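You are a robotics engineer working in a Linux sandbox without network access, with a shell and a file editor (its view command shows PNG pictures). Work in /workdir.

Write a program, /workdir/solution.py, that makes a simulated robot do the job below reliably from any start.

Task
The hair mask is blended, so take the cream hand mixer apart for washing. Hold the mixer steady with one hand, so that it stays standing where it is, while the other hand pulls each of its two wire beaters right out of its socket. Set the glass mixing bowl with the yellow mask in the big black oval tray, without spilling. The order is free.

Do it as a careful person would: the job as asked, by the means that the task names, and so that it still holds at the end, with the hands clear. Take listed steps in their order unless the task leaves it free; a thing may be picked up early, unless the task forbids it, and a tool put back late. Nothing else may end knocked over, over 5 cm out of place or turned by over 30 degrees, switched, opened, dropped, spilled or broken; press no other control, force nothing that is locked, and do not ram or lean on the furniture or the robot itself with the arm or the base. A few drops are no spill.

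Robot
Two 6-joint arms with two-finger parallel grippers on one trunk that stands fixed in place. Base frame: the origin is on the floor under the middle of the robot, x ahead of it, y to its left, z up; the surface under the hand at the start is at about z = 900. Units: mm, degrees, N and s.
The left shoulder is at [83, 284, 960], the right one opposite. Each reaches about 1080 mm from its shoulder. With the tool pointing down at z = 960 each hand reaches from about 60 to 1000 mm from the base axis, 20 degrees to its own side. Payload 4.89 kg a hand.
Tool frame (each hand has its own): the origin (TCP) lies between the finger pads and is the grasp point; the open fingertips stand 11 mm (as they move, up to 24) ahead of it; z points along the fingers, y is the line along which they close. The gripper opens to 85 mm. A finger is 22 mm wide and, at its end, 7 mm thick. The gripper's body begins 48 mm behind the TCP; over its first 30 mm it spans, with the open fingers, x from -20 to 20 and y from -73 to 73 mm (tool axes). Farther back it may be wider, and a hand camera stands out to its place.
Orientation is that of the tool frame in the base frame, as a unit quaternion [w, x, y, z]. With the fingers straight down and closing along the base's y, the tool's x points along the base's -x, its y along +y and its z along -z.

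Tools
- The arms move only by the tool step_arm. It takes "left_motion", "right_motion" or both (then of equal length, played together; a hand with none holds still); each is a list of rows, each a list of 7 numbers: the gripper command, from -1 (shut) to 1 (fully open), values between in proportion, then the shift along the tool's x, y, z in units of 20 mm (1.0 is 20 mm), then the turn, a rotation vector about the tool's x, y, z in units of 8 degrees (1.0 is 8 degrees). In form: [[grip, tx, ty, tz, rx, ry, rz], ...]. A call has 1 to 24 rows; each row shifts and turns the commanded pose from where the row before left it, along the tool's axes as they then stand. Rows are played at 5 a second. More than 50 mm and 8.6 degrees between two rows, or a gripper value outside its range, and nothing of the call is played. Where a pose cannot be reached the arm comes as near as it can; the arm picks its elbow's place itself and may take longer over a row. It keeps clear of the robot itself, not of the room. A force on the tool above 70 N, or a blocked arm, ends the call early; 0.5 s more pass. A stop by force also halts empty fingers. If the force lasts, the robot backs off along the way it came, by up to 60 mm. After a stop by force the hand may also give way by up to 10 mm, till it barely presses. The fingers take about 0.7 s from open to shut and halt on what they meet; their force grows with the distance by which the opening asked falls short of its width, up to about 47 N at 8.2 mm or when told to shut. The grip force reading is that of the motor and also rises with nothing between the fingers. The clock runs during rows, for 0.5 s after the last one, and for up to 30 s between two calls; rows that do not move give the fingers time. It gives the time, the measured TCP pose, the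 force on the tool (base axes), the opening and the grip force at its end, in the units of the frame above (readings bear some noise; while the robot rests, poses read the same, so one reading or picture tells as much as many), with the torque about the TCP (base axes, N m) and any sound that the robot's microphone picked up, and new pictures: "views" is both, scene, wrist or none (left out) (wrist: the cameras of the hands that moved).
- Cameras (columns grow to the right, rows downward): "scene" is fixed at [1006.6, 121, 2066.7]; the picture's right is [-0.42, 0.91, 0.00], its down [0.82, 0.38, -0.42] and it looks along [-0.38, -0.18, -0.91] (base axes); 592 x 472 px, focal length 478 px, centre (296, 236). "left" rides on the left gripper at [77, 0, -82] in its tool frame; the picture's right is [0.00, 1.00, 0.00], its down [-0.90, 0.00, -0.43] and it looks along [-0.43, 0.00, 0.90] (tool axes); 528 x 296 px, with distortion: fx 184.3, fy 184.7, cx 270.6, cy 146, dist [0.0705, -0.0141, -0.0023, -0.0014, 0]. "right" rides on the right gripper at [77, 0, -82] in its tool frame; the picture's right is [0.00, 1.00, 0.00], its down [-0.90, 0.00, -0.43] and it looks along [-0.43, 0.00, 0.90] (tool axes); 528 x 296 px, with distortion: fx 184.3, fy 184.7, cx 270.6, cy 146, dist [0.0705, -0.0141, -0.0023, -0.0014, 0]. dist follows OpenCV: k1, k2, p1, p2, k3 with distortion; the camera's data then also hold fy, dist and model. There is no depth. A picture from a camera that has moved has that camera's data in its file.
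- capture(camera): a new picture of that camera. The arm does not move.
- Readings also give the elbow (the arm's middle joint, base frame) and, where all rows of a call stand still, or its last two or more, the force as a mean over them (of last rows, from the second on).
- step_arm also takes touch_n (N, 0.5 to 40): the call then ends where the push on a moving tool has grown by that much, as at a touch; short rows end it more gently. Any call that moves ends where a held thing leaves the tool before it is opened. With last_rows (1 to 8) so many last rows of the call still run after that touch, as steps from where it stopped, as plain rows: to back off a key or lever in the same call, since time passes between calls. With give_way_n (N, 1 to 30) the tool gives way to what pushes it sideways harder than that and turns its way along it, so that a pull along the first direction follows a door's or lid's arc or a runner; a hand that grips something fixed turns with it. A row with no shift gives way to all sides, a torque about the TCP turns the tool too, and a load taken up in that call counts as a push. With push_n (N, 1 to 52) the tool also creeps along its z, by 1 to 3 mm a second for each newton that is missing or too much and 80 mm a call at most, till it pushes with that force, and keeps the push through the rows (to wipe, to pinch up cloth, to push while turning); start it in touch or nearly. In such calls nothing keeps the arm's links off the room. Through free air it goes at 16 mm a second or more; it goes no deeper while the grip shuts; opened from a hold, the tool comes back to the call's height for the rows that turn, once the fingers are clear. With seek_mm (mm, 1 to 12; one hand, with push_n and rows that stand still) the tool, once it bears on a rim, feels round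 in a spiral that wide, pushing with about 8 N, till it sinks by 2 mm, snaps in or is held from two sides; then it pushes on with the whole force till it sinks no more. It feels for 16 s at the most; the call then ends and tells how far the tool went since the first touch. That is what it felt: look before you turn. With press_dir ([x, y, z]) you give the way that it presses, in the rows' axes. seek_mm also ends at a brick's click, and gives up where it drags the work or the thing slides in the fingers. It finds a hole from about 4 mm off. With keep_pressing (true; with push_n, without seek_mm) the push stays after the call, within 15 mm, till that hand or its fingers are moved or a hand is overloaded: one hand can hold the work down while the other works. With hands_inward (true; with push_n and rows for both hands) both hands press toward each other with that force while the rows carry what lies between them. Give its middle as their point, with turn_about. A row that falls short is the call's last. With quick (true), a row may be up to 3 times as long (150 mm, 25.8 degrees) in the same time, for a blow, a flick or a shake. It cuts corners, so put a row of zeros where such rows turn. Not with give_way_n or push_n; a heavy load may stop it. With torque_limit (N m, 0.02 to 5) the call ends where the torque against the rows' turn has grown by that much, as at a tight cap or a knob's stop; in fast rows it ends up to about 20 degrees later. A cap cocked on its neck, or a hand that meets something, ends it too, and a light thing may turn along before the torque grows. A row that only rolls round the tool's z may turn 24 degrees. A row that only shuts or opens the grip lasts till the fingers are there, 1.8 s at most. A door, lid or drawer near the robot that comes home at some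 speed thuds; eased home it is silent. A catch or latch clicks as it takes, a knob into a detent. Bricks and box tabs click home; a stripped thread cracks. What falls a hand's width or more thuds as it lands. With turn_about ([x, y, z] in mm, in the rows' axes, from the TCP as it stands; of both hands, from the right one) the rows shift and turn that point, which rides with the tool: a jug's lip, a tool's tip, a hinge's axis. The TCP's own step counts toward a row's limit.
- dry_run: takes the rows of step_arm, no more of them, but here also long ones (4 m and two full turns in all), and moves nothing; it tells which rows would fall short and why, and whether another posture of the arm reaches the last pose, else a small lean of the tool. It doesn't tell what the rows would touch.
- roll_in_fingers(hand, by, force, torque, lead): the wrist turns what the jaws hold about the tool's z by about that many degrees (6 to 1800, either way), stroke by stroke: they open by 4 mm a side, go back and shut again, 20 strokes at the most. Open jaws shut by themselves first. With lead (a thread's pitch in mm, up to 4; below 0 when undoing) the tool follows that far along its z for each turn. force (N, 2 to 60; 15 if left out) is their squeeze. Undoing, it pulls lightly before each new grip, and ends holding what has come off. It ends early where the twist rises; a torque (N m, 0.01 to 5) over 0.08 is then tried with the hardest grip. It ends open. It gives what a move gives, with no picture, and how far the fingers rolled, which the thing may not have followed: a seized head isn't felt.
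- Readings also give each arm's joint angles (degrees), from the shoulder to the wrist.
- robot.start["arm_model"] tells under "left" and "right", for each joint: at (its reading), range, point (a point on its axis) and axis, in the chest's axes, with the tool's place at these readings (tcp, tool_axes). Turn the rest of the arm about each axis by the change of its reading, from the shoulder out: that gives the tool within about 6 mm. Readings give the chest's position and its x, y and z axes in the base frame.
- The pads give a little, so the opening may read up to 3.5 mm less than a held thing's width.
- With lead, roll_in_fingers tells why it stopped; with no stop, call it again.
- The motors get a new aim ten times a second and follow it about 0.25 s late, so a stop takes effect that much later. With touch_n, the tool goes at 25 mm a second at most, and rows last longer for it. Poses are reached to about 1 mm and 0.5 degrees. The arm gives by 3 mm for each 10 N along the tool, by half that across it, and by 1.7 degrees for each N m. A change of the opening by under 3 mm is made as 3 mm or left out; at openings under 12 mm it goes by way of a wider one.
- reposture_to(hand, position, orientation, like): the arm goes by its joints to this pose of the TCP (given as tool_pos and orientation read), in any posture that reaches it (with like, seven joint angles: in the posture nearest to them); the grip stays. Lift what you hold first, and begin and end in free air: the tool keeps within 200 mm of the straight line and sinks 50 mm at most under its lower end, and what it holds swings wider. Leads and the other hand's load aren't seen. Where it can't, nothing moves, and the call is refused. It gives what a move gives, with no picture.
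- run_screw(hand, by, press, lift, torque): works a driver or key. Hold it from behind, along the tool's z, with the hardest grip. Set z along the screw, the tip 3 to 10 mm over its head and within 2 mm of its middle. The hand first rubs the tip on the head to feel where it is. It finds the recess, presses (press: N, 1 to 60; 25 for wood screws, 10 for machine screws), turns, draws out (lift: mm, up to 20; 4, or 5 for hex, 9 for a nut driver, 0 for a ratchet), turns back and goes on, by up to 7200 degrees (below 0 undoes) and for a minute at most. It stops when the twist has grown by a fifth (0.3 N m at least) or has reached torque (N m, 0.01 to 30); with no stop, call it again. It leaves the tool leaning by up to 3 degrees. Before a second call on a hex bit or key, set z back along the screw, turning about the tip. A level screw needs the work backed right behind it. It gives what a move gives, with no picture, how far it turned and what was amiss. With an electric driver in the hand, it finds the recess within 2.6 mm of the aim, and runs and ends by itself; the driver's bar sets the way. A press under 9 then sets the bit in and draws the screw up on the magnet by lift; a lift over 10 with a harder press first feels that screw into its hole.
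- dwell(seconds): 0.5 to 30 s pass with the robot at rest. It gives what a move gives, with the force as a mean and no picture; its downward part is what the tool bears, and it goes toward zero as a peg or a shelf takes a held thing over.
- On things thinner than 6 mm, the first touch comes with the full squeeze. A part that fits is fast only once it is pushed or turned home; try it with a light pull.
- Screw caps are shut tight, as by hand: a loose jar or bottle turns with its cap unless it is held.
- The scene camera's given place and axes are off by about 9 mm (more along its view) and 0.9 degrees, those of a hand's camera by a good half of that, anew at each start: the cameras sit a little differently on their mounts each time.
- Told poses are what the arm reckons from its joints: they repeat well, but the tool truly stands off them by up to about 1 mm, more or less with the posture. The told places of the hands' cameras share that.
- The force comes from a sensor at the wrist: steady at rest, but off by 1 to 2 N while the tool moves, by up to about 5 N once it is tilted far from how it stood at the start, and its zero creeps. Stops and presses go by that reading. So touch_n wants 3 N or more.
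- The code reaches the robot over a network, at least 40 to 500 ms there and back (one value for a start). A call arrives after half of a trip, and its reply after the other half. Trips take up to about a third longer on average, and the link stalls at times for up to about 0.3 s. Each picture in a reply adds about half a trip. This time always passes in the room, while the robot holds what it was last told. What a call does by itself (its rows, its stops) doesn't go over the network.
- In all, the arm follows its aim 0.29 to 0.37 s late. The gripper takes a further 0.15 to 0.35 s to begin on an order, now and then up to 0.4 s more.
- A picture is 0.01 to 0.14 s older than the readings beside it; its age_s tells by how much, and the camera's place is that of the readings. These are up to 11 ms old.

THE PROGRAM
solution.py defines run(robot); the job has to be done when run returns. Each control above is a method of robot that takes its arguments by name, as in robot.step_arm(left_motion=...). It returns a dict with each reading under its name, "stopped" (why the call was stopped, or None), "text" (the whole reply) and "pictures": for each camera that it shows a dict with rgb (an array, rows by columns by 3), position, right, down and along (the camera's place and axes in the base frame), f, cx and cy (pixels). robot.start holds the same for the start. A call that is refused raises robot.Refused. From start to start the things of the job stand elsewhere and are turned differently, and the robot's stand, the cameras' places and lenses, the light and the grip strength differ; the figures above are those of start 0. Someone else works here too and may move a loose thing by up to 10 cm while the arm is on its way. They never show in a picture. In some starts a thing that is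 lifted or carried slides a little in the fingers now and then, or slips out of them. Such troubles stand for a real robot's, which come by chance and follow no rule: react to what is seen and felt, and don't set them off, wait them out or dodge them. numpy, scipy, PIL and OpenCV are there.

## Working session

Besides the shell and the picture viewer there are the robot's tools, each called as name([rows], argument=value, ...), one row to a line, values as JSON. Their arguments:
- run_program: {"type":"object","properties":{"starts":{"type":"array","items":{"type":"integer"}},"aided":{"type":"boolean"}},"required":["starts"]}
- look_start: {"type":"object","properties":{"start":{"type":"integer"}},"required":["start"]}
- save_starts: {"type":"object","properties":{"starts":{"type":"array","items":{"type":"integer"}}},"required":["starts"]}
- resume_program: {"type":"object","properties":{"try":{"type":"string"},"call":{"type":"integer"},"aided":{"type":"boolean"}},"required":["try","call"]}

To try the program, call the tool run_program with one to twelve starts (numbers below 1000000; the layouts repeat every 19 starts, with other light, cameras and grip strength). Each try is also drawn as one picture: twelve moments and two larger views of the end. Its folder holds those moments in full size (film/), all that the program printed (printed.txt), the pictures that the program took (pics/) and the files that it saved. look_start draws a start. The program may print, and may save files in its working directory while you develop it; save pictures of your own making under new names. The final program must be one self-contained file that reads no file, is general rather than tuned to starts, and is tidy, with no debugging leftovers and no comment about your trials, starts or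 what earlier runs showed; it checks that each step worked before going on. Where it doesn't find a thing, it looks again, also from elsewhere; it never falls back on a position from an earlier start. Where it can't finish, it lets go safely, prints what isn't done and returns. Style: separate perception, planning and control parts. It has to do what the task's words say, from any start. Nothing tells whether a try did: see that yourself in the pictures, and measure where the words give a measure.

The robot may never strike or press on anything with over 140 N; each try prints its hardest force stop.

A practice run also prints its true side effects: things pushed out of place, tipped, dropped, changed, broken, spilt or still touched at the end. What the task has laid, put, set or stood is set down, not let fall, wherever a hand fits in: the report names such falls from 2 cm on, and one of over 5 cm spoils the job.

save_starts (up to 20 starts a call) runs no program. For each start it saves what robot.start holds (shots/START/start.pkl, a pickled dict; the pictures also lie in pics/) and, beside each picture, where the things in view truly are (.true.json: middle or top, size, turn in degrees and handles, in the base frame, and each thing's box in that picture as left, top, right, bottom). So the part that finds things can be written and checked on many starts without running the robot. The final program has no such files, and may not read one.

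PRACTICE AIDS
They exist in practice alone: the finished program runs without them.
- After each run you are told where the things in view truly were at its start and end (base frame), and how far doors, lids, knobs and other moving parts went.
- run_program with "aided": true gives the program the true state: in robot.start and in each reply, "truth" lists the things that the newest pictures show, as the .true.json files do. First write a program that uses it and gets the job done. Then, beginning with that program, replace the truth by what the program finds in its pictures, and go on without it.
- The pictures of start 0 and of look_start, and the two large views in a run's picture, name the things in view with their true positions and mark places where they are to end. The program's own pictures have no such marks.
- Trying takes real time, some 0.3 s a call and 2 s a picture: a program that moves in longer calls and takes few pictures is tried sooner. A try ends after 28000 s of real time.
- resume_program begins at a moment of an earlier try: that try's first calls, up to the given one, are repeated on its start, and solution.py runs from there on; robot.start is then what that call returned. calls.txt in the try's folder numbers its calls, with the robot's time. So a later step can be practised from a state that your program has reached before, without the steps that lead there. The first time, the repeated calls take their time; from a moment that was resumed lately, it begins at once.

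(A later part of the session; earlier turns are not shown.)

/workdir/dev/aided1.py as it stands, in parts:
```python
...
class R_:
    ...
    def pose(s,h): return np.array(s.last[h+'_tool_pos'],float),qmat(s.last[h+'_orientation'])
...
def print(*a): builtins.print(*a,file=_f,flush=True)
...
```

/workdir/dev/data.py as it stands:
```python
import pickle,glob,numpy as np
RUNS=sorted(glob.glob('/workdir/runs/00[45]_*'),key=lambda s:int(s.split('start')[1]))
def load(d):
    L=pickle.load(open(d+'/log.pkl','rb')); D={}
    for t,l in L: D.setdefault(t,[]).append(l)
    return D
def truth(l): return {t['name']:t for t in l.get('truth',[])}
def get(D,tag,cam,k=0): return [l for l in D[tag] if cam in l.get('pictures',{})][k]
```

View /workdir/tmp/a.png

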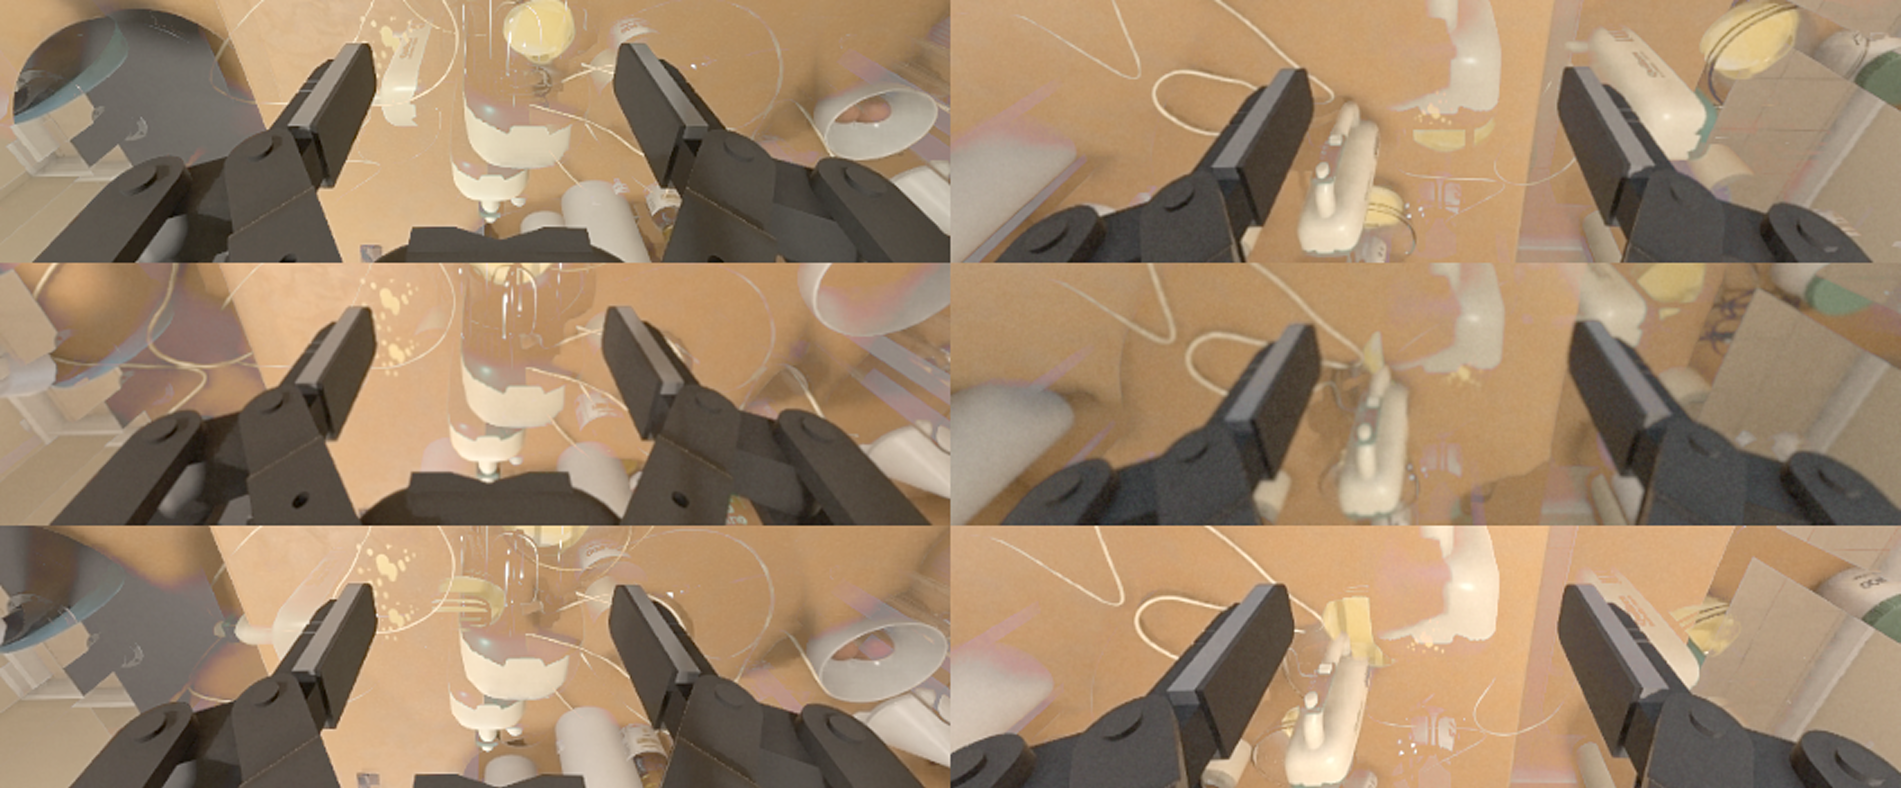

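```bash
cd /workdir/dev; cat > core.py <<'EOF'
import itertools
from dataclasses import dataclass

import cv2
import numpy as np
from scipy.spatial.transform import Rotation

UP = np.array([0.0, 0.0, 1.0])


def unit(v):
    v = np.asarray(v, float)
    return v / np.maximum(np.linalg.norm(v, axis=-1, keepdims=True), 1e-9)


def rotation(degrees):
    return Rotation.from_rotvec(np.asarray(degrees, float), degrees=True).as_matrix()


def placed(points, pose):
    """Points of a thing's own frame in the base frame; pose is (x, y, z, yaw)."""
    return np.asarray(points, float) @ rotation(pose[3] * UP).T + pose[:3]


class Camera:
    """Projection of one picture; `mount` is the error of its told place (mm) and axes (degrees)."""

    def __init__(self, picture, mount=np.zeros(6)):
        told = np.column_stack([picture["right"], picture["down"], picture["along"]])
        self.position = np.asarray(picture["position"], float) + told @ mount[:3]
        self.axes = told @ rotation(mount[3:])
        self.focal = np.array([picture["f"], picture.get("fy", picture["f"])])
        self.centre = np.array([picture["cx"], picture["cy"]])
        self.distortion = np.asarray(picture.get("dist", np.zeros(5)), float)

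    def ideal(self, points):
        local = (np.asarray(points, float) - self.position) @ self.axes
        return local[..., :2] / np.maximum(local[..., 2:], 1e-3)

    def project(self, points):
        x, y = np.moveaxis(np.clip(self.ideal(points), -50, 50), -1, 0)
        k1, k2, p1, p2, k3 = self.distortion
        r2 = np.minimum(x * x + y * y, 3.0)
        radial = 1 + r2 * (k1 + r2 * (k2 + r2 * k3))
        bent = [x * radial + 2 * p1 * x * y + p2 * (r2 + 2 * x * x),
                y * radial + 2 * p2 * x * y + p1 * (r2 + 2 * y * y)]
        return np.stack(bent, -1) * self.focal + self.centre


def sample(image, pixels):
    """Values of a float image at pixels of shape (rows, columns, 2); zero outside the image."""
    return cv2.remap(image, np.clip(pixels, -9, 9999).astype(np.float32), None, cv2.INTER_LINEAR)


def smooth(image, sigma):
    return cv2.GaussianBlur(image.astype(np.float32), (0, 0), sigma)


class EdgeCue:
    """How clearly (0 to 1) a channel rises along given normals."""

    def __init__(self, channel, contrast, sigma=0.8):
        self.slopes = np.dstack(np.gradient(smooth(channel, sigma) / contrast)[::-1])

    def __call__(self, pixels, normals):
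        rise = np.maximum((sample(self.slopes, pixels) * normals).sum(-1), 0)
        return rise / (1 + rise)


class LineCue:
    """How clearly (0 to 1) a thin line crosses given normals; light lines count by `light`."""

    def __init__(self, channel, contrast, sigma=1.0, light=0.0):
        down, right = np.gradient(smooth(channel, sigma) / contrast)
        self.bends = np.dstack([np.gradient(right, axis=1), np.gradient(right, axis=0),
                                np.gradient(down, axis=0)])
        self.light = light

    def __call__(self, pixels, normals):
        x, y = normals.T
        bend = (sample(self.bends, pixels) * np.column_stack([x * x, 2 * x * y, y * y])).sum(-1)
        strength = np.maximum(bend, -self.light * bend)
        return strength / (1 + strength)


@dataclass
class Contour:
    """Model points with their tangents; in the picture, the cue rises to the tangents' right."""
    points: np.ndarray
    tangents: np.ndarray
    cue: object


def segment(a, b, count):
    a, b = np.asarray(a, float), np.asarray(b, float)
    return np.linspace(a, b, count), np.tile(unit(b - a), (count, 1))


class ContourFit:
    """Fits the parameters of `project(points, parameters)` so that contours meet their cues."""

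    def __init__(self, contours, project):
        self.contours, self.project = contours, project
        self.points = np.vstack([c.points for c in contours])
        self.tangents = np.vstack([c.tangents for c in contours])
        self.cuts = np.cumsum([len(c.points) for c in contours])[:-1]

    def linearise(self, x):
        pixels = self.project(self.points, x)
        along = unit(self.project(self.points + 0.1 * self.tangents, x) - pixels)
        slopes = [(self.project(self.points, x + 0.01 * e) - pixels) / 0.01 for e in np.eye(len(x))]
        return pixels, along[:, ::-1] * [-1, 1], np.stack(slopes, -1)

    def respond(self, pixels, normals):
        parts = zip(self.contours, np.split(pixels, self.cuts, 1), np.split(normals, self.cuts))
        return np.hstack([contour.cue(p, n) for contour, p, n in parts])

    def search(self, x, reach, step):
        """The best parameters on a grid of +-reach round x."""
        axes = [np.arange(-r, r + s / 2, s) for r, s in zip(reach, step)]
        grid = np.array(list(itertools.product(*axes)))
        pixels, normals, slopes = self.linearise(x)
        scores = [self.respond(pixels + np.einsum("npk,gk->gnp", slopes, part), normals).mean(1)
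                  for part in np.array_split(grid, len(grid) // 1000 + 1)]
        return x + grid[np.argmax(np.concatenate(scores))]

    def match(self, pixels, normals, window):
        """For each point the offset to the nearest clear cue, and a weight for it."""
        offsets = np.arange(-3 * window - 1, 3 * window + 1.1, 0.5)
        response = self.respond(pixels + offsets[:, None, None] * normals, normals)
        before, here, after = response[:-2], response[1:-1], response[2:]
        peaks = offsets[1:-1, None] + 0.25 * (after - before) / np.maximum(2 * here - before - after, 1e-6)
        merit = np.where((here > before) & (here >= after), here * np.exp(-0.5 * (peaks / window) ** 2), 0)
        best = merit.argmax(0), np.arange(len(pixels))
        return np.where(merit[best] > 0, peaks[best], 0), merit[best]

    def refine(self, x, prior, spread, windows=(3, 2, 2, 1.5, 1, 1, 1)):
        """Robust least squares from x; gives the parameters and each contour's support (0 to 1)."""
        stiffness = 1 / np.asarray(spread, float) ** 2
        for window in windows:
            pixels, normals, slopes = self.linearise(x)
            offsets, merit = self.match(pixels, normals, window)
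            rows = np.einsum("npk,np->nk", slopes, normals)
            x = x + np.linalg.solve(rows.T @ (rows * merit[:, None]) + np.diag(stiffness),
                                    rows.T @ (offsets * merit) + stiffness * (prior - x))
        return x, [part.mean() for part in np.split(merit, self.cuts)]
EOF
cat > learn.py <<'EOF'
from core import *
from data import *
import sys
np.set_printoptions(precision=2,suppress=True,linewidth=180)
def logc(rgb): return np.log(rgb.astype(np.float32)+8)
NOM=dict(position=[77,0,-82],right=[0,1,0],down=[-.9026,0,-.4305],along=[-.4305,0,.9026])
P0=dict(xn=10.,xf=-9.,yo=49.,zt=11.,zb=-25.,zt2=11.,zb2=-25.,
        lx=19.,ly0=64.,lz0=-48.,ly1=64.,lz1=-48.,
        bx0=-68.,bx1=0.,bw=36.5,bz=178.,be1=4.,be2=4.,hz=150.,hr=10.8,sy=21.5,rr=82.,rz=73.,taper=0.)
def finger(P):
    S=[]; Y=42.55
    tipo,tipn,tipf,basef,basen,baseo=[np.array(v) for v in [(P['xn'],P['yo'],P['zt']),(P['xn'],Y,P['zt']),(P['xf'],Y,P['zt2']),(P['xf'],Y,P['zb2']),(P['xn'],Y,P['zb']),(P['xn'],P['yo'],P['zb'])]]
    basefo=np.array([P['xf'],P['yo'],P['zb2']])
    for a,b,n,t0,t1 in [(tipn,tipo,5,.2,.8),(tipf,tipn,8,.25,.75),(basef,tipf,20,.05,.85),(basefo,basef,5,.2,.8),(tipn,basen,20,.1,.95),(basen,baseo,5,.2,.8),(baseo,tipo,10,.15,.55)]:
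        a,b=a+(b-a)*t0,a+(b-a)*t1
        p,t=segment(a,b,n); S.append((p,-t)); S.append((p*[1,-1,1],t*[1,-1,1]))
    return np.vstack([s[0] for s in S]),np.vstack([s[1] for s in S])
def fingerfit(pics,P):
    img=logc(np.max([p['rgb'] for p in pics],0).mean(2))
    pic={**pics[0],**NOM}
    return ContourFit([Contour(*finger(P),EdgeCue(img,0.06))],lambda pts,m:Camera(pic,m).project(pts)),pic
TAGS={'left':['start','survey','survey2','over shaft'],'right':['start','right aside','over handle']}
def draw(rgb,px,nr=None,sc=3,box=None,w=None):
    box=box or (0,0,rgb.shape[1],rgb.shape[0])
    i=cv2.resize(rgb[box[1]:box[3],box[0]:box[2]],None,fx=sc,fy=sc,interpolation=cv2.INTER_CUBIC)
    for k,u in enumerate(px):
        q=tuple(((np.clip(u,-999,999)-box[:2]+.5)*sc).astype(int).tolist()); cv2.circle(i,q,1,(255,0,0) if w is not None and w[k]<.25 else (0,255,255),-1)
        if nr is not None: cv2.line(i,q,tuple((q+nr[k]*6).astype(int).tolist()),(0,255,0),1)
    return i
if __name__=='__main__':
    ims=[]
    for d in RUNS[:3]:
        D=load(d)
        for h in TAGS:
            pics=[get(D,t,h)['pictures'][h] for t in TAGS[h]]
            F,pic=fingerfit(pics,P0)
            m=F.search(np.zeros(6),[12,12,10,0,0,0],[1,1,2,1,1,1]); m,s=F.refine(m,np.zeros(6),[3,3,3,.35,.35,.35]); print(m,s)
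            px,nr,_=F.linearise(m); ims.append(draw((255*(np.max([p['rgb'] for p in pics],0)/255)**.6).astype(np.uint8),px,nr,3.2,(120,160,420,290)))
    cv2.imwrite('../tmp/a.png',np.vstack([np.hstack(ims[k:k+2]) for k in (0,2,4)])[...,::-1])
EOF
python3 learn.py
```

```text
[-2.81  5.11  1.44  0.1  -0.09  0.35] [np.float64(0.30684604987652364)]
[ 0.59 -2.3   4.54  0.04 -0.02 -0.27] [np.float64(0.26336597383730914)]
[-0.72  3.89 -4.7  -0.26 -0.    0.12] [np.float64(0.3424546633984089)]
[-2.28  0.87  6.62  0.04 -0.02  0.14] [np.float64(0.34308570366087277)]
[-1.77 -0.61 -2.29  0.06 -0.14  0.13] [np.float64(0.29288781487278975)]
[ 3.3   1.15  9.62  0.29  0.15 -0.15] [np.float64(0.4133567466546694)]
```

View /workdir/tmp/a.png

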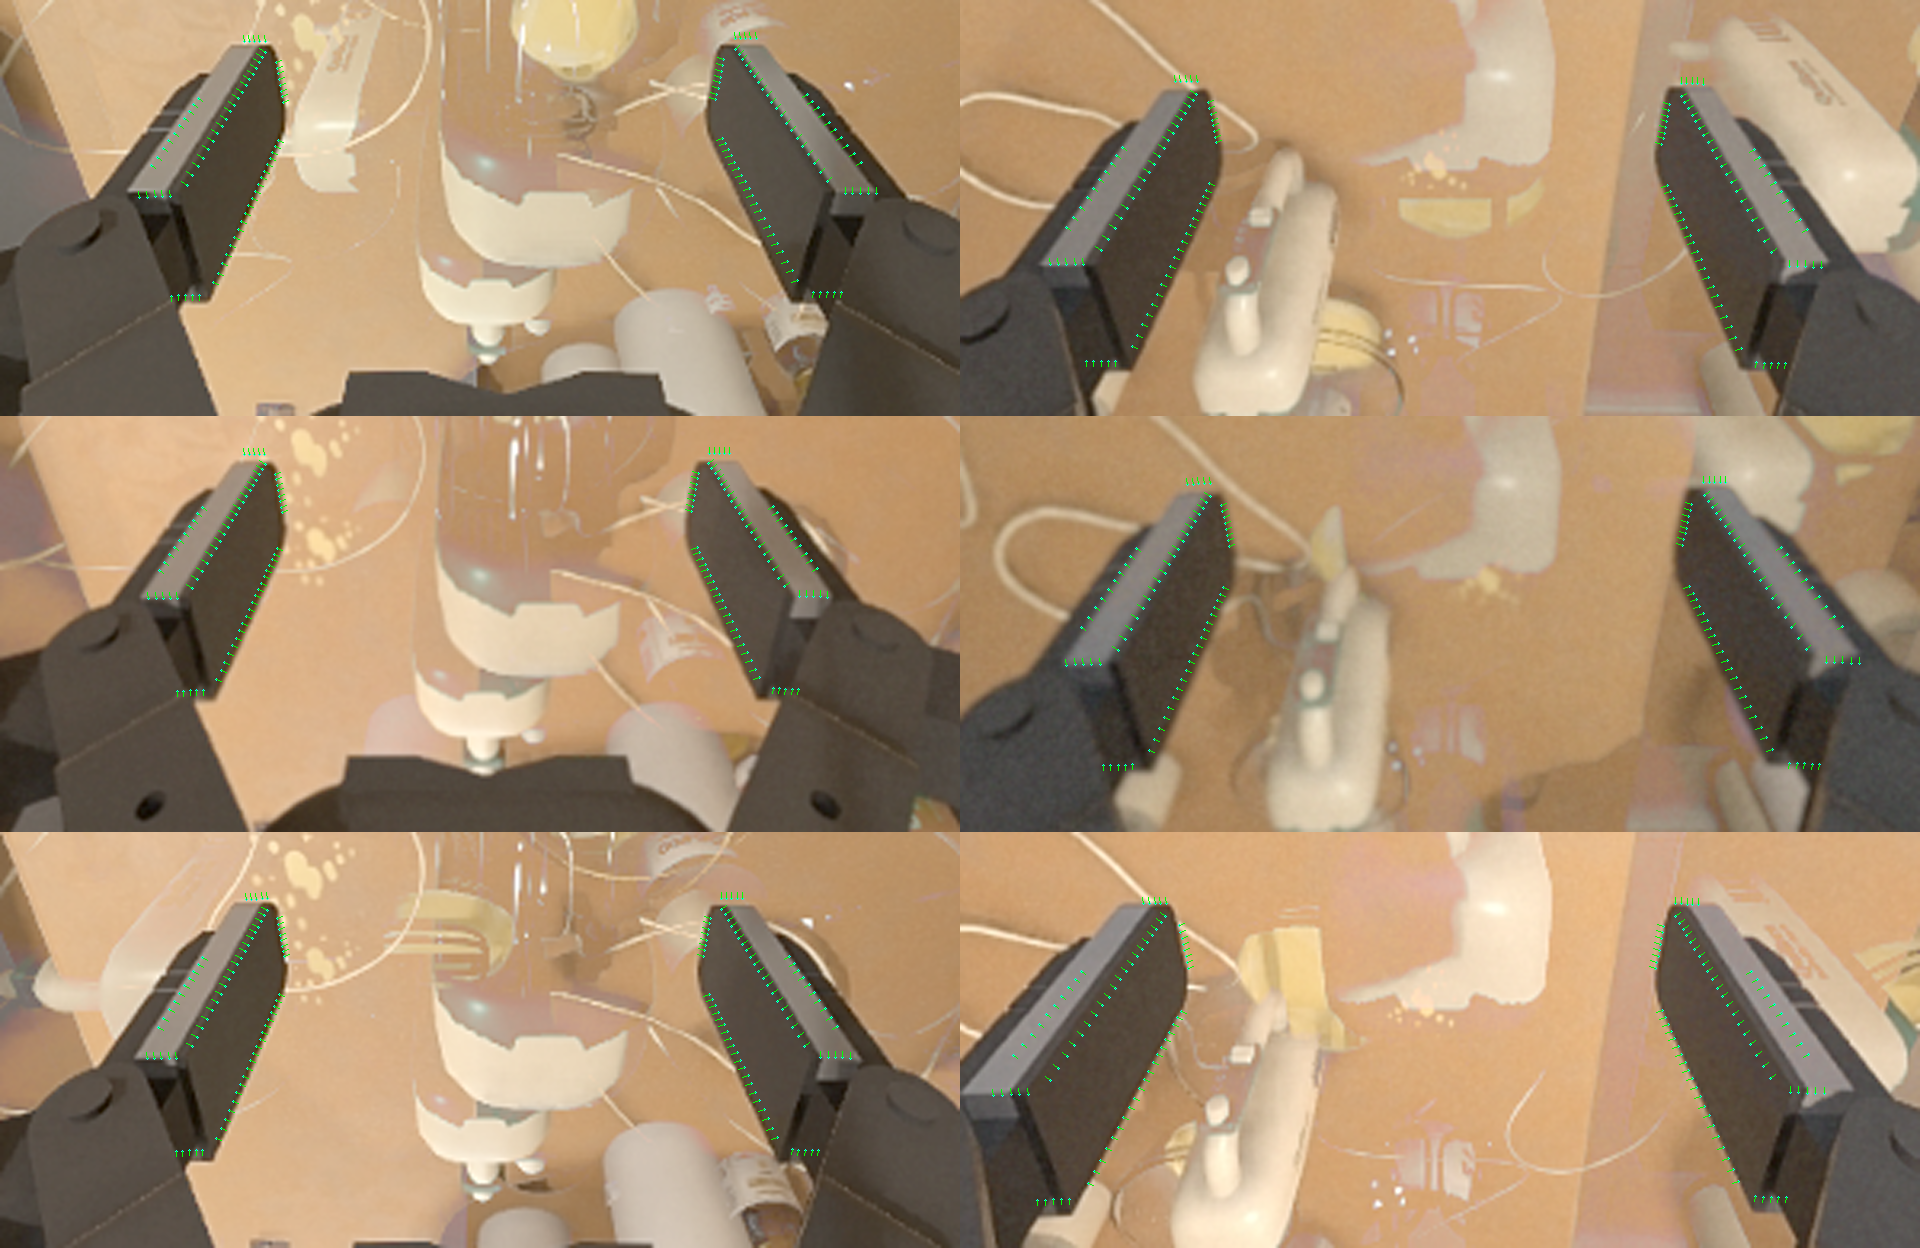

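```bash
cd /workdir && ls && ls dev && cat dev/core.py && cat dev/learn.py
```

```text
dev
pics
runs
shots
solution.py
start0
tmp
aided1.py
base.py
cam0.py
core.py
data.py
grid.py
kin.py
learn.py
m0.py
m1.py
mont.py
show.py
slip.py
import itertools
from dataclasses import dataclass

import cv2
import numpy as np
from scipy.spatial.transform import Rotation

UP = np.array([0.0, 0.0, 1.0])


def unit(v):
    v = np.asarray(v, float)
    return v / np.maximum(np.linalg.norm(v, axis=-1, keepdims=True), 1e-9)


def rotation(degrees):
    return Rotation.from_rotvec(np.asarray(degrees, float), degrees=True).as_matrix()


def placed(points, pose):
    """Points of a thing's own frame in the base frame; pose is (x, y, z, yaw)."""
    return np.asarray(points, float) @ rotation(pose[3] * UP).T + pose[:3]


class Camera:
    """Projection of one picture; `mount` is the error of its told place (mm) and axes (degrees)."""

    def __init__(self, picture, mount=np.zeros(6)):
        told = np.column_stack([picture["right"], picture["down"], picture["along"]])
        self.position = np.asarray(picture["position"], float) + told @ mount[:3]
        self.axes = told @ rotation(mount[3:])
        self.focal = np.array([picture["f"], picture.get("fy", picture["f"])])
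        self.centre = np.array([picture["cx"], picture["cy"]])
        self.distortion = np.asarray(picture.get("dist", np.zeros(5)), float)

    def ideal(self, points):
        local = (np.asarray(points, float) - self.position) @ self.axes
        return local[..., :2] / np.maximum(local[..., 2:], 1e-3)

    def project(self, points):
        x, y = np.moveaxis(np.clip(self.ideal(points), -50, 50), -1, 0)
        k1, k2, p1, p2, k3 = self.distortion
        r2 = np.minimum(x * x + y * y, 3.0)
        radial = 1 + r2 * (k1 + r2 * (k2 + r2 * k3))
        bent = [x * radial + 2 * p1 * x * y + p2 * (r2 + 2 * x * x),
                y * radial + 2 * p2 * x * y + p1 * (r2 + 2 * y * y)]
        return np.stack(bent, -1) * self.focal + self.centre


def sample(image, pixels):
    """Values of a float image at pixels of shape (rows, columns, 2); zero outside the image."""
    return cv2.remap(image, np.clip(pixels, -9, 9999).astype(np.float32), None, cv2.INTER_LINEAR)


def smooth(image, sigma):
    return cv2.GaussianBlur(image.astype(np.float32), (0, 0), sigma)


class EdgeCue:
    """How clearly (0 to 1) a channel rises along given normals."""

    def __init__(self, channel, contrast, sigma=0.8):
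        self.slopes = np.dstack(np.gradient(smooth(channel, sigma) / contrast)[::-1])

    def __call__(self, pixels, normals):
        rise = np.maximum((sample(self.slopes, pixels) * normals).sum(-1), 0)
        return rise / (1 + rise)


class LineCue:
    """How clearly (0 to 1) a thin line crosses given normals; light lines count by `light`."""

    def __init__(self, channel, contrast, sigma=1.0, light=0.0):
        down, right = np.gradient(smooth(channel, sigma) / contrast)
        self.bends = np.dstack([np.gradient(right, axis=1), np.gradient(right, axis=0),
                                np.gradient(down, axis=0)])
        self.light = light

    def __call__(self, pixels, normals):
        x, y = normals.T
        bend = (sample(self.bends, pixels) * np.column_stack([x * x, 2 * x * y, y * y])).sum(-1)
        strength = np.maximum(bend, -self.light * bend)
        return strength / (1 + strength)


@dataclass
class Contour:
    """Model points with their tangents; in the picture, the cue rises to the tangents' right."""
    points: np.ndarray
    tangents: np.ndarray
    cue: object


def segment(a, b, count):
    a, b = np.asarray(a, float), np.asarray(b, float)
    return np.linspace(a, b, count), np.tile(unit(b - a), (count, 1))


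class ContourFit:
    """Fits the parameters of `project(points, parameters)` so that contours meet their cues."""

    def __init__(self, contours, project):
        self.contours, self.project = contours, project
        self.points = np.vstack([c.points for c in contours])
        self.tangents = np.vstack([c.tangents for c in contours])
        self.cuts = np.cumsum([len(c.points) for c in contours])[:-1]

    def linearise(self, x):
        pixels = self.project(self.points, x)
        along = unit(self.project(self.points + 0.1 * self.tangents, x) - pixels)
        slopes = [(self.project(self.points, x + 0.01 * e) - pixels) / 0.01 for e in np.eye(len(x))]
        return pixels, along[:, ::-1] * [-1, 1], np.stack(slopes, -1)

    def respond(self, pixels, normals):
        parts = zip(self.contours, np.split(pixels, self.cuts, 1), np.split(normals, self.cuts))
        return np.hstack([contour.cue(p, n) for contour, p, n in parts])

    def search(self, x, reach, step):
        """The best parameters on a grid of +-reach round x."""
        axes = [np.arange(-r, r + s / 2, s) for r, s in zip(reach, step)]
        grid = np.array(list(itertools.product(*axes)))
        pixels, normals, slopes = self.linearise(x)
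        scores = [self.respond(pixels + np.einsum("npk,gk->gnp", slopes, part), normals).mean(1)
                  for part in np.array_split(grid, len(grid) // 1000 + 1)]
        return x + grid[np.argmax(np.concatenate(scores))]

    def match(self, pixels, normals, window):
        """For each point the offset to the nearest clear cue, and a weight for it."""
        offsets = np.arange(-3 * window - 1, 3 * window + 1.1, 0.5)
        response = self.respond(pixels + offsets[:, None, None] * normals, normals)
        before, here, after = response[:-2], response[1:-1], response[2:]
        peaks = offsets[1:-1, None] + 0.25 * (after - before) / np.maximum(2 * here - before - after, 1e-6)
        merit = np.where((here > before) & (here >= after), here * np.exp(-0.5 * (peaks / window) ** 2), 0)
        best = merit.argmax(0), np.arange(len(pixels))
        return np.where(merit[best] > 0, peaks[best], 0), merit[best]

    def refine(self, x, prior, spread, windows=(3, 2, 2, 1.5, 1, 1, 1)):
        """Robust least squares from x; gives the parameters and each contour's support (0 to 1)."""
        stiffness = 1 / np.asarray(spread, float) ** 2
        for window in windows:
            pixels, normals, slopes = self.linearise(x)
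            offsets, merit = self.match(pixels, normals, window)
            rows = np.einsum("npk,np->nk", slopes, normals)
            x = x + np.linalg.solve(rows.T @ (rows * merit[:, None]) + np.diag(stiffness),
                                    rows.T @ (offsets * merit) + stiffness * (prior - x))
        return x, [part.mean() for part in np.split(merit, self.cuts)]
from core import *
from data import *
import sys
np.set_printoptions(precision=2,suppress=True,linewidth=180)
def logc(rgb): return np.log(rgb.astype(np.float32)+8)
NOM=dict(position=[77,0,-82],right=[0,1,0],down=[-.9026,0,-.4305],along=[-.4305,0,.9026])
P0=dict(xn=10.,xf=-9.,yo=49.,zt=11.,zb=-25.,zt2=11.,zb2=-25.,
        lx=19.,ly0=64.,lz0=-48.,ly1=64.,lz1=-48.,
        bx0=-68.,bx1=0.,bw=36.5,bz=178.,be1=4.,be2=4.,hz=150.,hr=10.8,sy=21.5,rr=82.,rz=73.,taper=0.)
def finger(P):
    S=[]; Y=42.55
    tipo,tipn,tipf,basef,basen,baseo=[np.array(v) for v in [(P['xn'],P['yo'],P['zt']),(P['xn'],Y,P['zt']),(P['xf'],Y,P['zt2']),(P['xf'],Y,P['zb2']),(P['xn'],Y,P['zb']),(P['xn'],P['yo'],P['zb'])]]
    basefo=np.array([P['xf'],P['yo'],P['zb2']])
    for a,b,n,t0,t1 in [(tipn,tipo,5,.2,.8),(tipf,tipn,8,.25,.75),(basef,tipf,20,.05,.85),(basefo,basef,5,.2,.8),(tipn,basen,20,.1,.95),(basen,baseo,5,.2,.8),(baseo,tipo,10,.15,.55)]:
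        a,b=a+(b-a)*t0,a+(b-a)*t1
        p,t=segment(a,b,n); S.append((p,-t)); S.append((p*[1,-1,1],t*[1,-1,1]))
    return np.vstack([s[0] for s in S]),np.vstack([s[1] for s in S])
def fingerfit(pics,P):
    img=logc(np.max([p['rgb'] for p in pics],0).mean(2))
    pic={**pics[0],**NOM}
    return ContourFit([Contour(*finger(P),EdgeCue(img,0.06))],lambda pts,m:Camera(pic,m).project(pts)),pic
TAGS={'left':['start','survey','survey2','over shaft'],'right':['start','right aside','over handle']}
def draw(rgb,px,nr=None,sc=3,box=None,w=None):
    box=box or (0,0,rgb.shape[1],rgb.shape[0])
    i=cv2.resize(rgb[box[1]:box[3],box[0]:box[2]],None,fx=sc,fy=sc,interpolation=cv2.INTER_CUBIC)
    for k,u in enumerate(px):
        q=tuple(((np.clip(u,-999,999)-box[:2]+.5)*sc).astype(int).tolist()); cv2.circle(i,q,1,(255,0,0) if w is not None and w[k]<.25 else (0,255,255),-1)
        if nr is not None: cv2.line(i,q,tuple((q+nr[k]*6).astype(int).tolist()),(0,255,0),1)
    return i
if __name__=='__main__':
    ims=[]
    for d in RUNS[:3]:
        D=load(d)
        for h in TAGS:
            pics=[get(D,t,h)['pictures'][h] for t in TAGS[h]]
            F,pic=fingerfit(pics,P0)
            m=F.search(np.zeros(6),[12,12,10,0,0,0],[1,1,2,1,1,1]); m,s=F.refine(m,np.zeros(6),[3,3,3,.35,.35,.35]); print(m,s)
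            px,nr,_=F.linearise(m); ims.append(draw((255*(np.max([p['rgb'] for p in pics],0)/255)**.6).astype(np.uint8),px,nr,3.2,(120,160,420,290)))
    cv2.imwrite('../tmp/a.png',np.vstack([np.hstack(ims[k:k+2]) for k in (0,2,4)])[...,::-1])
```

```bash
cd /workdir && cat dev/aided1.py && cat dev/data.py && cat dev/show.py && cat dev/kin.py
```

```text
import numpy as np, pickle
from scipy.spatial.transform import Rotation as Rot
np.set_printoptions(precision=1,suppress=True,linewidth=160)
def frame(z,x):
    z=np.array(z,float); z/=np.linalg.norm(z); x=np.array(x,float); x=x-z*(x@z); x/=np.linalg.norm(x)
    return np.column_stack([x,np.cross(z,x),z])
def qmat(q): return Rot.from_quat([q[1],q[2],q[3],q[0]]).as_matrix()
class R_:
    def __init__(s,robot):
        s.r=robot; s.last=robot.start; s.g={'left':1.,'right':1.}; s.log=[]
        s.g={h:(1. if s.last[h+'_width']>80 else -1.) for h in s.g}
    def pose(s,h): return np.array(s.last[h+'_tool_pos'],float),qmat(s.last[h+'_orientation'])
    def rows(s,h,p,R,step=45,deg=8,n=None):
        p0,R0=s.pose(h); R=R0 if R is None else R
        rv=Rot.from_matrix(R0.T@R).as_rotvec(); d=np.array(p,float)-p0
        n=n or max(1,int(np.ceil(max(np.linalg.norm(d)/step,np.degrees(np.linalg.norm(rv))/deg))))
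        out=[]
        for i in range(n):
            Ri=R0@Rot.from_rotvec(rv*i/n).as_matrix()
            out.append([s.g[h],*(Ri.T@d/n/20).tolist(),*(np.degrees(rv)/n/8).tolist()])
        return out
    def step(s,tag='',**kw):
        s.last=s.r.step_arm(**kw); L=s.last
        for h in ('left','right'):
            if h+'_motion' in kw or kw.get('both'):
                print(tag,h,'t',L['clock'],'p',L[h+'_tool_pos'],'F',L[h+'_ft_force'],'M',L[h+'_moment'],'w',L[h+'_width'],'gf',L[h+'_gripper_force'],'stop',L['stopped'])
        s.log.append((tag,L)); return L
    def go(s,h,p,R=None,tag='',step=45,deg=8,views=None,**kw):
        rows=s.rows(h,p,R,step,deg)
        while rows:
            k=dict(kw)
            if len(rows)<=24 and views: k['views']=views
            s.step(tag,**{h+'_motion':rows[:24]},**k); rows=rows[24:]
            if s.last['stopped']: break
        return s.last
    def grip(s,h,w,tag='',n=1,**kw):
        s.g[h]=float(np.clip(w/42.5-1,-1,1))
        return s.step(tag,**{h+'_motion':[[s.g[h],0,0,0,0,0,0]]*n},**kw)
    def save(s,name='log.pkl'): pickle.dump(s.log,open(name,'wb'))
def view(target,az,tilt,dist,up=12):
    """tool pose whose camera looks at target; az = heading of tool -x, tilt = tool tilt toward heading"""
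    h=np.array([np.cos(np.radians(az)),np.sin(np.radians(az)),0]); t=np.radians(tilt)
    R=frame(np.sin(t)*h+[0,0,-np.cos(t)],-np.cos(t)*h+[0,0,-np.sin(t)])
    a=np.radians(25.5-up); ray=R@np.array([-np.sin(a),0,np.cos(a)])
    cam=np.array(target,float)-dist*ray
    return cam-R@np.array([77,0,-82.]),R
import builtins
_f=open("dbg.txt","w")
def print(*a): builtins.print(*a,file=_f,flush=True)
def run(robot):
    r=R_(robot); T={}
    def upd(L,tag):
        for t in L.get('truth',[]):
            n=t['name']; c=t.get('centre',t.get('top'))
            if n in T and 'spindle' not in n and 'eject' not in n and 'slider' not in n and 'cord' not in n:
                o=T[n].get('centre',T[n].get('top'))
                if np.linalg.norm(np.subtract(c,o))>4: print('      MOVED',tag,n,o,'->',c,t.get('tilt'))
            T[n]=t
    upd(robot.start,'start'); st=r.step
    def step(tag='',**kw):
        L=st(tag,**kw); upd(L,tag); return L
    r.step=step
    S=lambda:np.array(T['hand mixer']['centre'])+[-8.5,63,63]
    B=lambda:np.array(T['glass mixing bowl']['centre'])
    r.log.append(('start',robot.start))
    RR=frame([0,0,-1],[0,-1,0]); RL=frame([0,0,-1],[0,1,0])
    r.go('right',[450,-200,1250],RR,tag='right aside',views='wrist')
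    r.go('left',*view(S()+[0,20,0],0,0,230),tag='survey',views='both')
    r.go('left',S()+[0,190,150],RL,tag='survey2',views='wrist')
    r.go('right',S()+[0,-92,94],RR,tag='over handle',views='wrist'); r.grip('right',50)
    h=S()+[0,-92,4]
    r.go('right',h,RR,tag='at handle',step=25)
    r.grip('right',0,tag='hold'); s=S()
    for k,dx in enumerate((-21.5,21.5)):
        g=s+[dx,58,13]
        r.go('left',g+[0,0,70],RL,tag='over shaft',views='wrist'); r.grip('left',28)
        r.go('left',g,RL,tag='at shaft',step=20)
        r.grip('left',0,tag='grip',views='wrist')
        r.go('left',g+[0,14,0],RL,tag='pull',step=4)
        r.go('left',g+[0,55,0],RL,tag='out',step=6,views='wrist')
        q=np.array([s[0]-220+70*k,s[1]+330,1064])
        t=np.radians(6); RT=frame([0,np.sin(t),-np.cos(t)],[0,1,0])
        r.go('left',q,RT,tag='carry')
        r.go('left',[*q[:2],940],RT,tag='lower',views='wrist')
        r.go('left',[*q[:2],915],RT,tag='touch',step=4,touch_n=3)
        r.grip('left',30,tag='open')
        r.go('left',[*q[:2],1130],RT,tag='up',views='wrist')
    r.go('left',[400,600,1250],RL,tag='park')
    r.grip('right',50); r.go('right',h+[0,0,100],RR,tag='off handle',views='both')
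    a=np.radians(200); u=np.array([np.cos(a),np.sin(a),0]); t=np.radians(22)
    RB=frame(-np.sin(t)*u+[0,0,-np.cos(t)],np.cross(u,[0,0,1]))
    G=lambda:np.array([*B()[:2],971])+81*u
    r.go('right',G()-170*RB[:,2],RB,tag='over bowl',views='wrist'); r.grip('right',36)
    r.go('right',G()-60*RB[:,2],RB,tag='near bowl',views='wrist')
    g=G(); b=B()
    r.go('right',g,RB,tag='at bowl',step=15,views='wrist')
    r.grip('right',0,tag='grip')
    r.go('right',g+[0,0,20],RB,tag='lift',step=6,views='wrist')
    off=g-[b[0],b[1],900]; tray=np.array(T['black tray']['top'])
    for p in [(s[0]-155,b[1],920),(s[0]-155,s[1]-260,920),(s[0]-155,s[1]-260,957),(tray[0],tray[1],957),(tray[0],tray[1],917)]:
        r.go('right',off+p,RB,tag='carry',step=25,views='wrist')
    r.go('right',off+[tray[0],tray[1],895],RB,tag='touch',step=3,touch_n=4)
    r.grip('right',36,tag='open')
    r.go('right',r.pose('right')[0]-120*RB[:,2],RB,tag='away',views='both')
    r.save()
import pickle,glob,numpy as np
RUNS=sorted(glob.glob('/workdir/runs/00[45]_*'),key=lambda s:int(s.split('start')[1]))
def load(d):
    L=pickle.load(open(d+'/log.pkl','rb')); D={}
    for t,l in L: D.setdefault(t,[]).append(l)
    return D
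def truth(l): return {t['name']:t for t in l.get('truth',[])}
def get(D,tag,cam,k=0): return [l for l in D[tag] if cam in l.get('pictures',{})][k]
import sys,pickle,cv2,numpy as np
# show.py out scale cols run:tag[#k]:cam ...
out=sys.argv[1]; sc=float(sys.argv[2]); cols=int(sys.argv[3]); ims=[]; C={}
for a in sys.argv[4:]:
    run,tag,cam=a.split(':'); k=0
    if '#' in tag: tag,k=tag.split('#'); k=int(k)
    if run not in C: C[run]=pickle.load(open(f'/workdir/runs/{run}/log.pkl','rb'))
    L=[l for t,l in C[run] if t==tag.replace('_',' ') and cam in l.get('pictures',{})][k]
    i=cv2.resize(L['pictures'][cam]['rgb'][...,::-1].copy(),None,fx=sc,fy=sc,interpolation=cv2.INTER_CUBIC)
    cv2.putText(i,a,(3,12),0,.42,(255,255,0),1); ims.append(i)
H=max(i.shape[0] for i in ims); W=max(i.shape[1] for i in ims)
ims=[np.pad(i,((0,H-i.shape[0]),(0,W-i.shape[1]),(0,0))) for i in ims]
while len(ims)%cols: ims.append(np.zeros((H,W,3),np.uint8))
cv2.imwrite(out,np.vstack([np.hstack(ims[k:k+cols]) for k in range(0,len(ims),cols)]))
import numpy as np, pickle
from scipy.spatial.transform import Rotation as Rot
from scipy.optimize import least_squares
M=pickle.load(open('/workdir/shots/0/start.pkl','rb'))['arm_model']
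def fk(hand,q,pts=False):
    m=M[hand]; R=np.eye(3); t=np.zeros(3); P=[]
    for i in range(7):
        a=np.array(m['axis'][i]); p=np.array(m['point'][i])
        P.append(R@p+t+[0,0,960])
        if not a.any(): continue
        Ri=Rot.from_rotvec(a/np.linalg.norm(a)*np.radians(q[i]-m['at'][i])).as_matrix()
        t=R@(p-Ri@p)+t; R=R@Ri
    p=R@np.array(m['tcp'])+t+[0,0,960]
    Rt=R@np.array(m['tool_axes']).T
    return (p,Rt,np.array(P)) if pts else (p,Rt)
def ik(hand,p,R,q0=None):
    m=M[hand]; q0=np.array(m['at'] if q0 is None else q0,float)
    idx=[0,1,3,4,5,6]; lo=np.array(m['range'])[idx,0]; hi=np.array(m['range'])[idx,1]
    def f(x):
        q=np.zeros(7); q[idx]=x
        pp,RR=fk(hand,q)
        return np.r_[pp-p,300*Rot.from_matrix(RR@R.T).as_rotvec()]
    s=least_squares(f,np.clip(q0[idx],lo+.01,hi-.01),bounds=(lo,hi))
    q=np.zeros(7); q[idx]=s.x
    return q,np.linalg.norm(s.fun)
def frame(z,x):
    z=np.array(z,float); z/=np.linalg.norm(z); x=np.array(x,float); x=x-z*(x@z); x/=np.linalg.norm(x)
    return np.column_stack([x,np.cross(z,x),z])
```

```bash
cd /workdir/dev && python show.py ../tmp/a.png 1 3 004_start1:survey:left 004_start1:survey2:left 004_start1:over_handle:right 004_start1:over_shaft:left 004_start1:grip:left 004_start1:out:left 004_start1:up#1:left 004_start1:over_bowl:right 004_start1:near_bowl:right 004_start1:at_bowl:right 004_start1:lift:right 004_start1:carry#3:right && python show.py ../tmp/b.png 1 3 004_start1:start:scene 004_start2:start:scene 004_start3:survey:scene 004_start4:survey:scene 004_start5:off_handle:scene 004_start6:away:scene
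```

```text
(no output)
```

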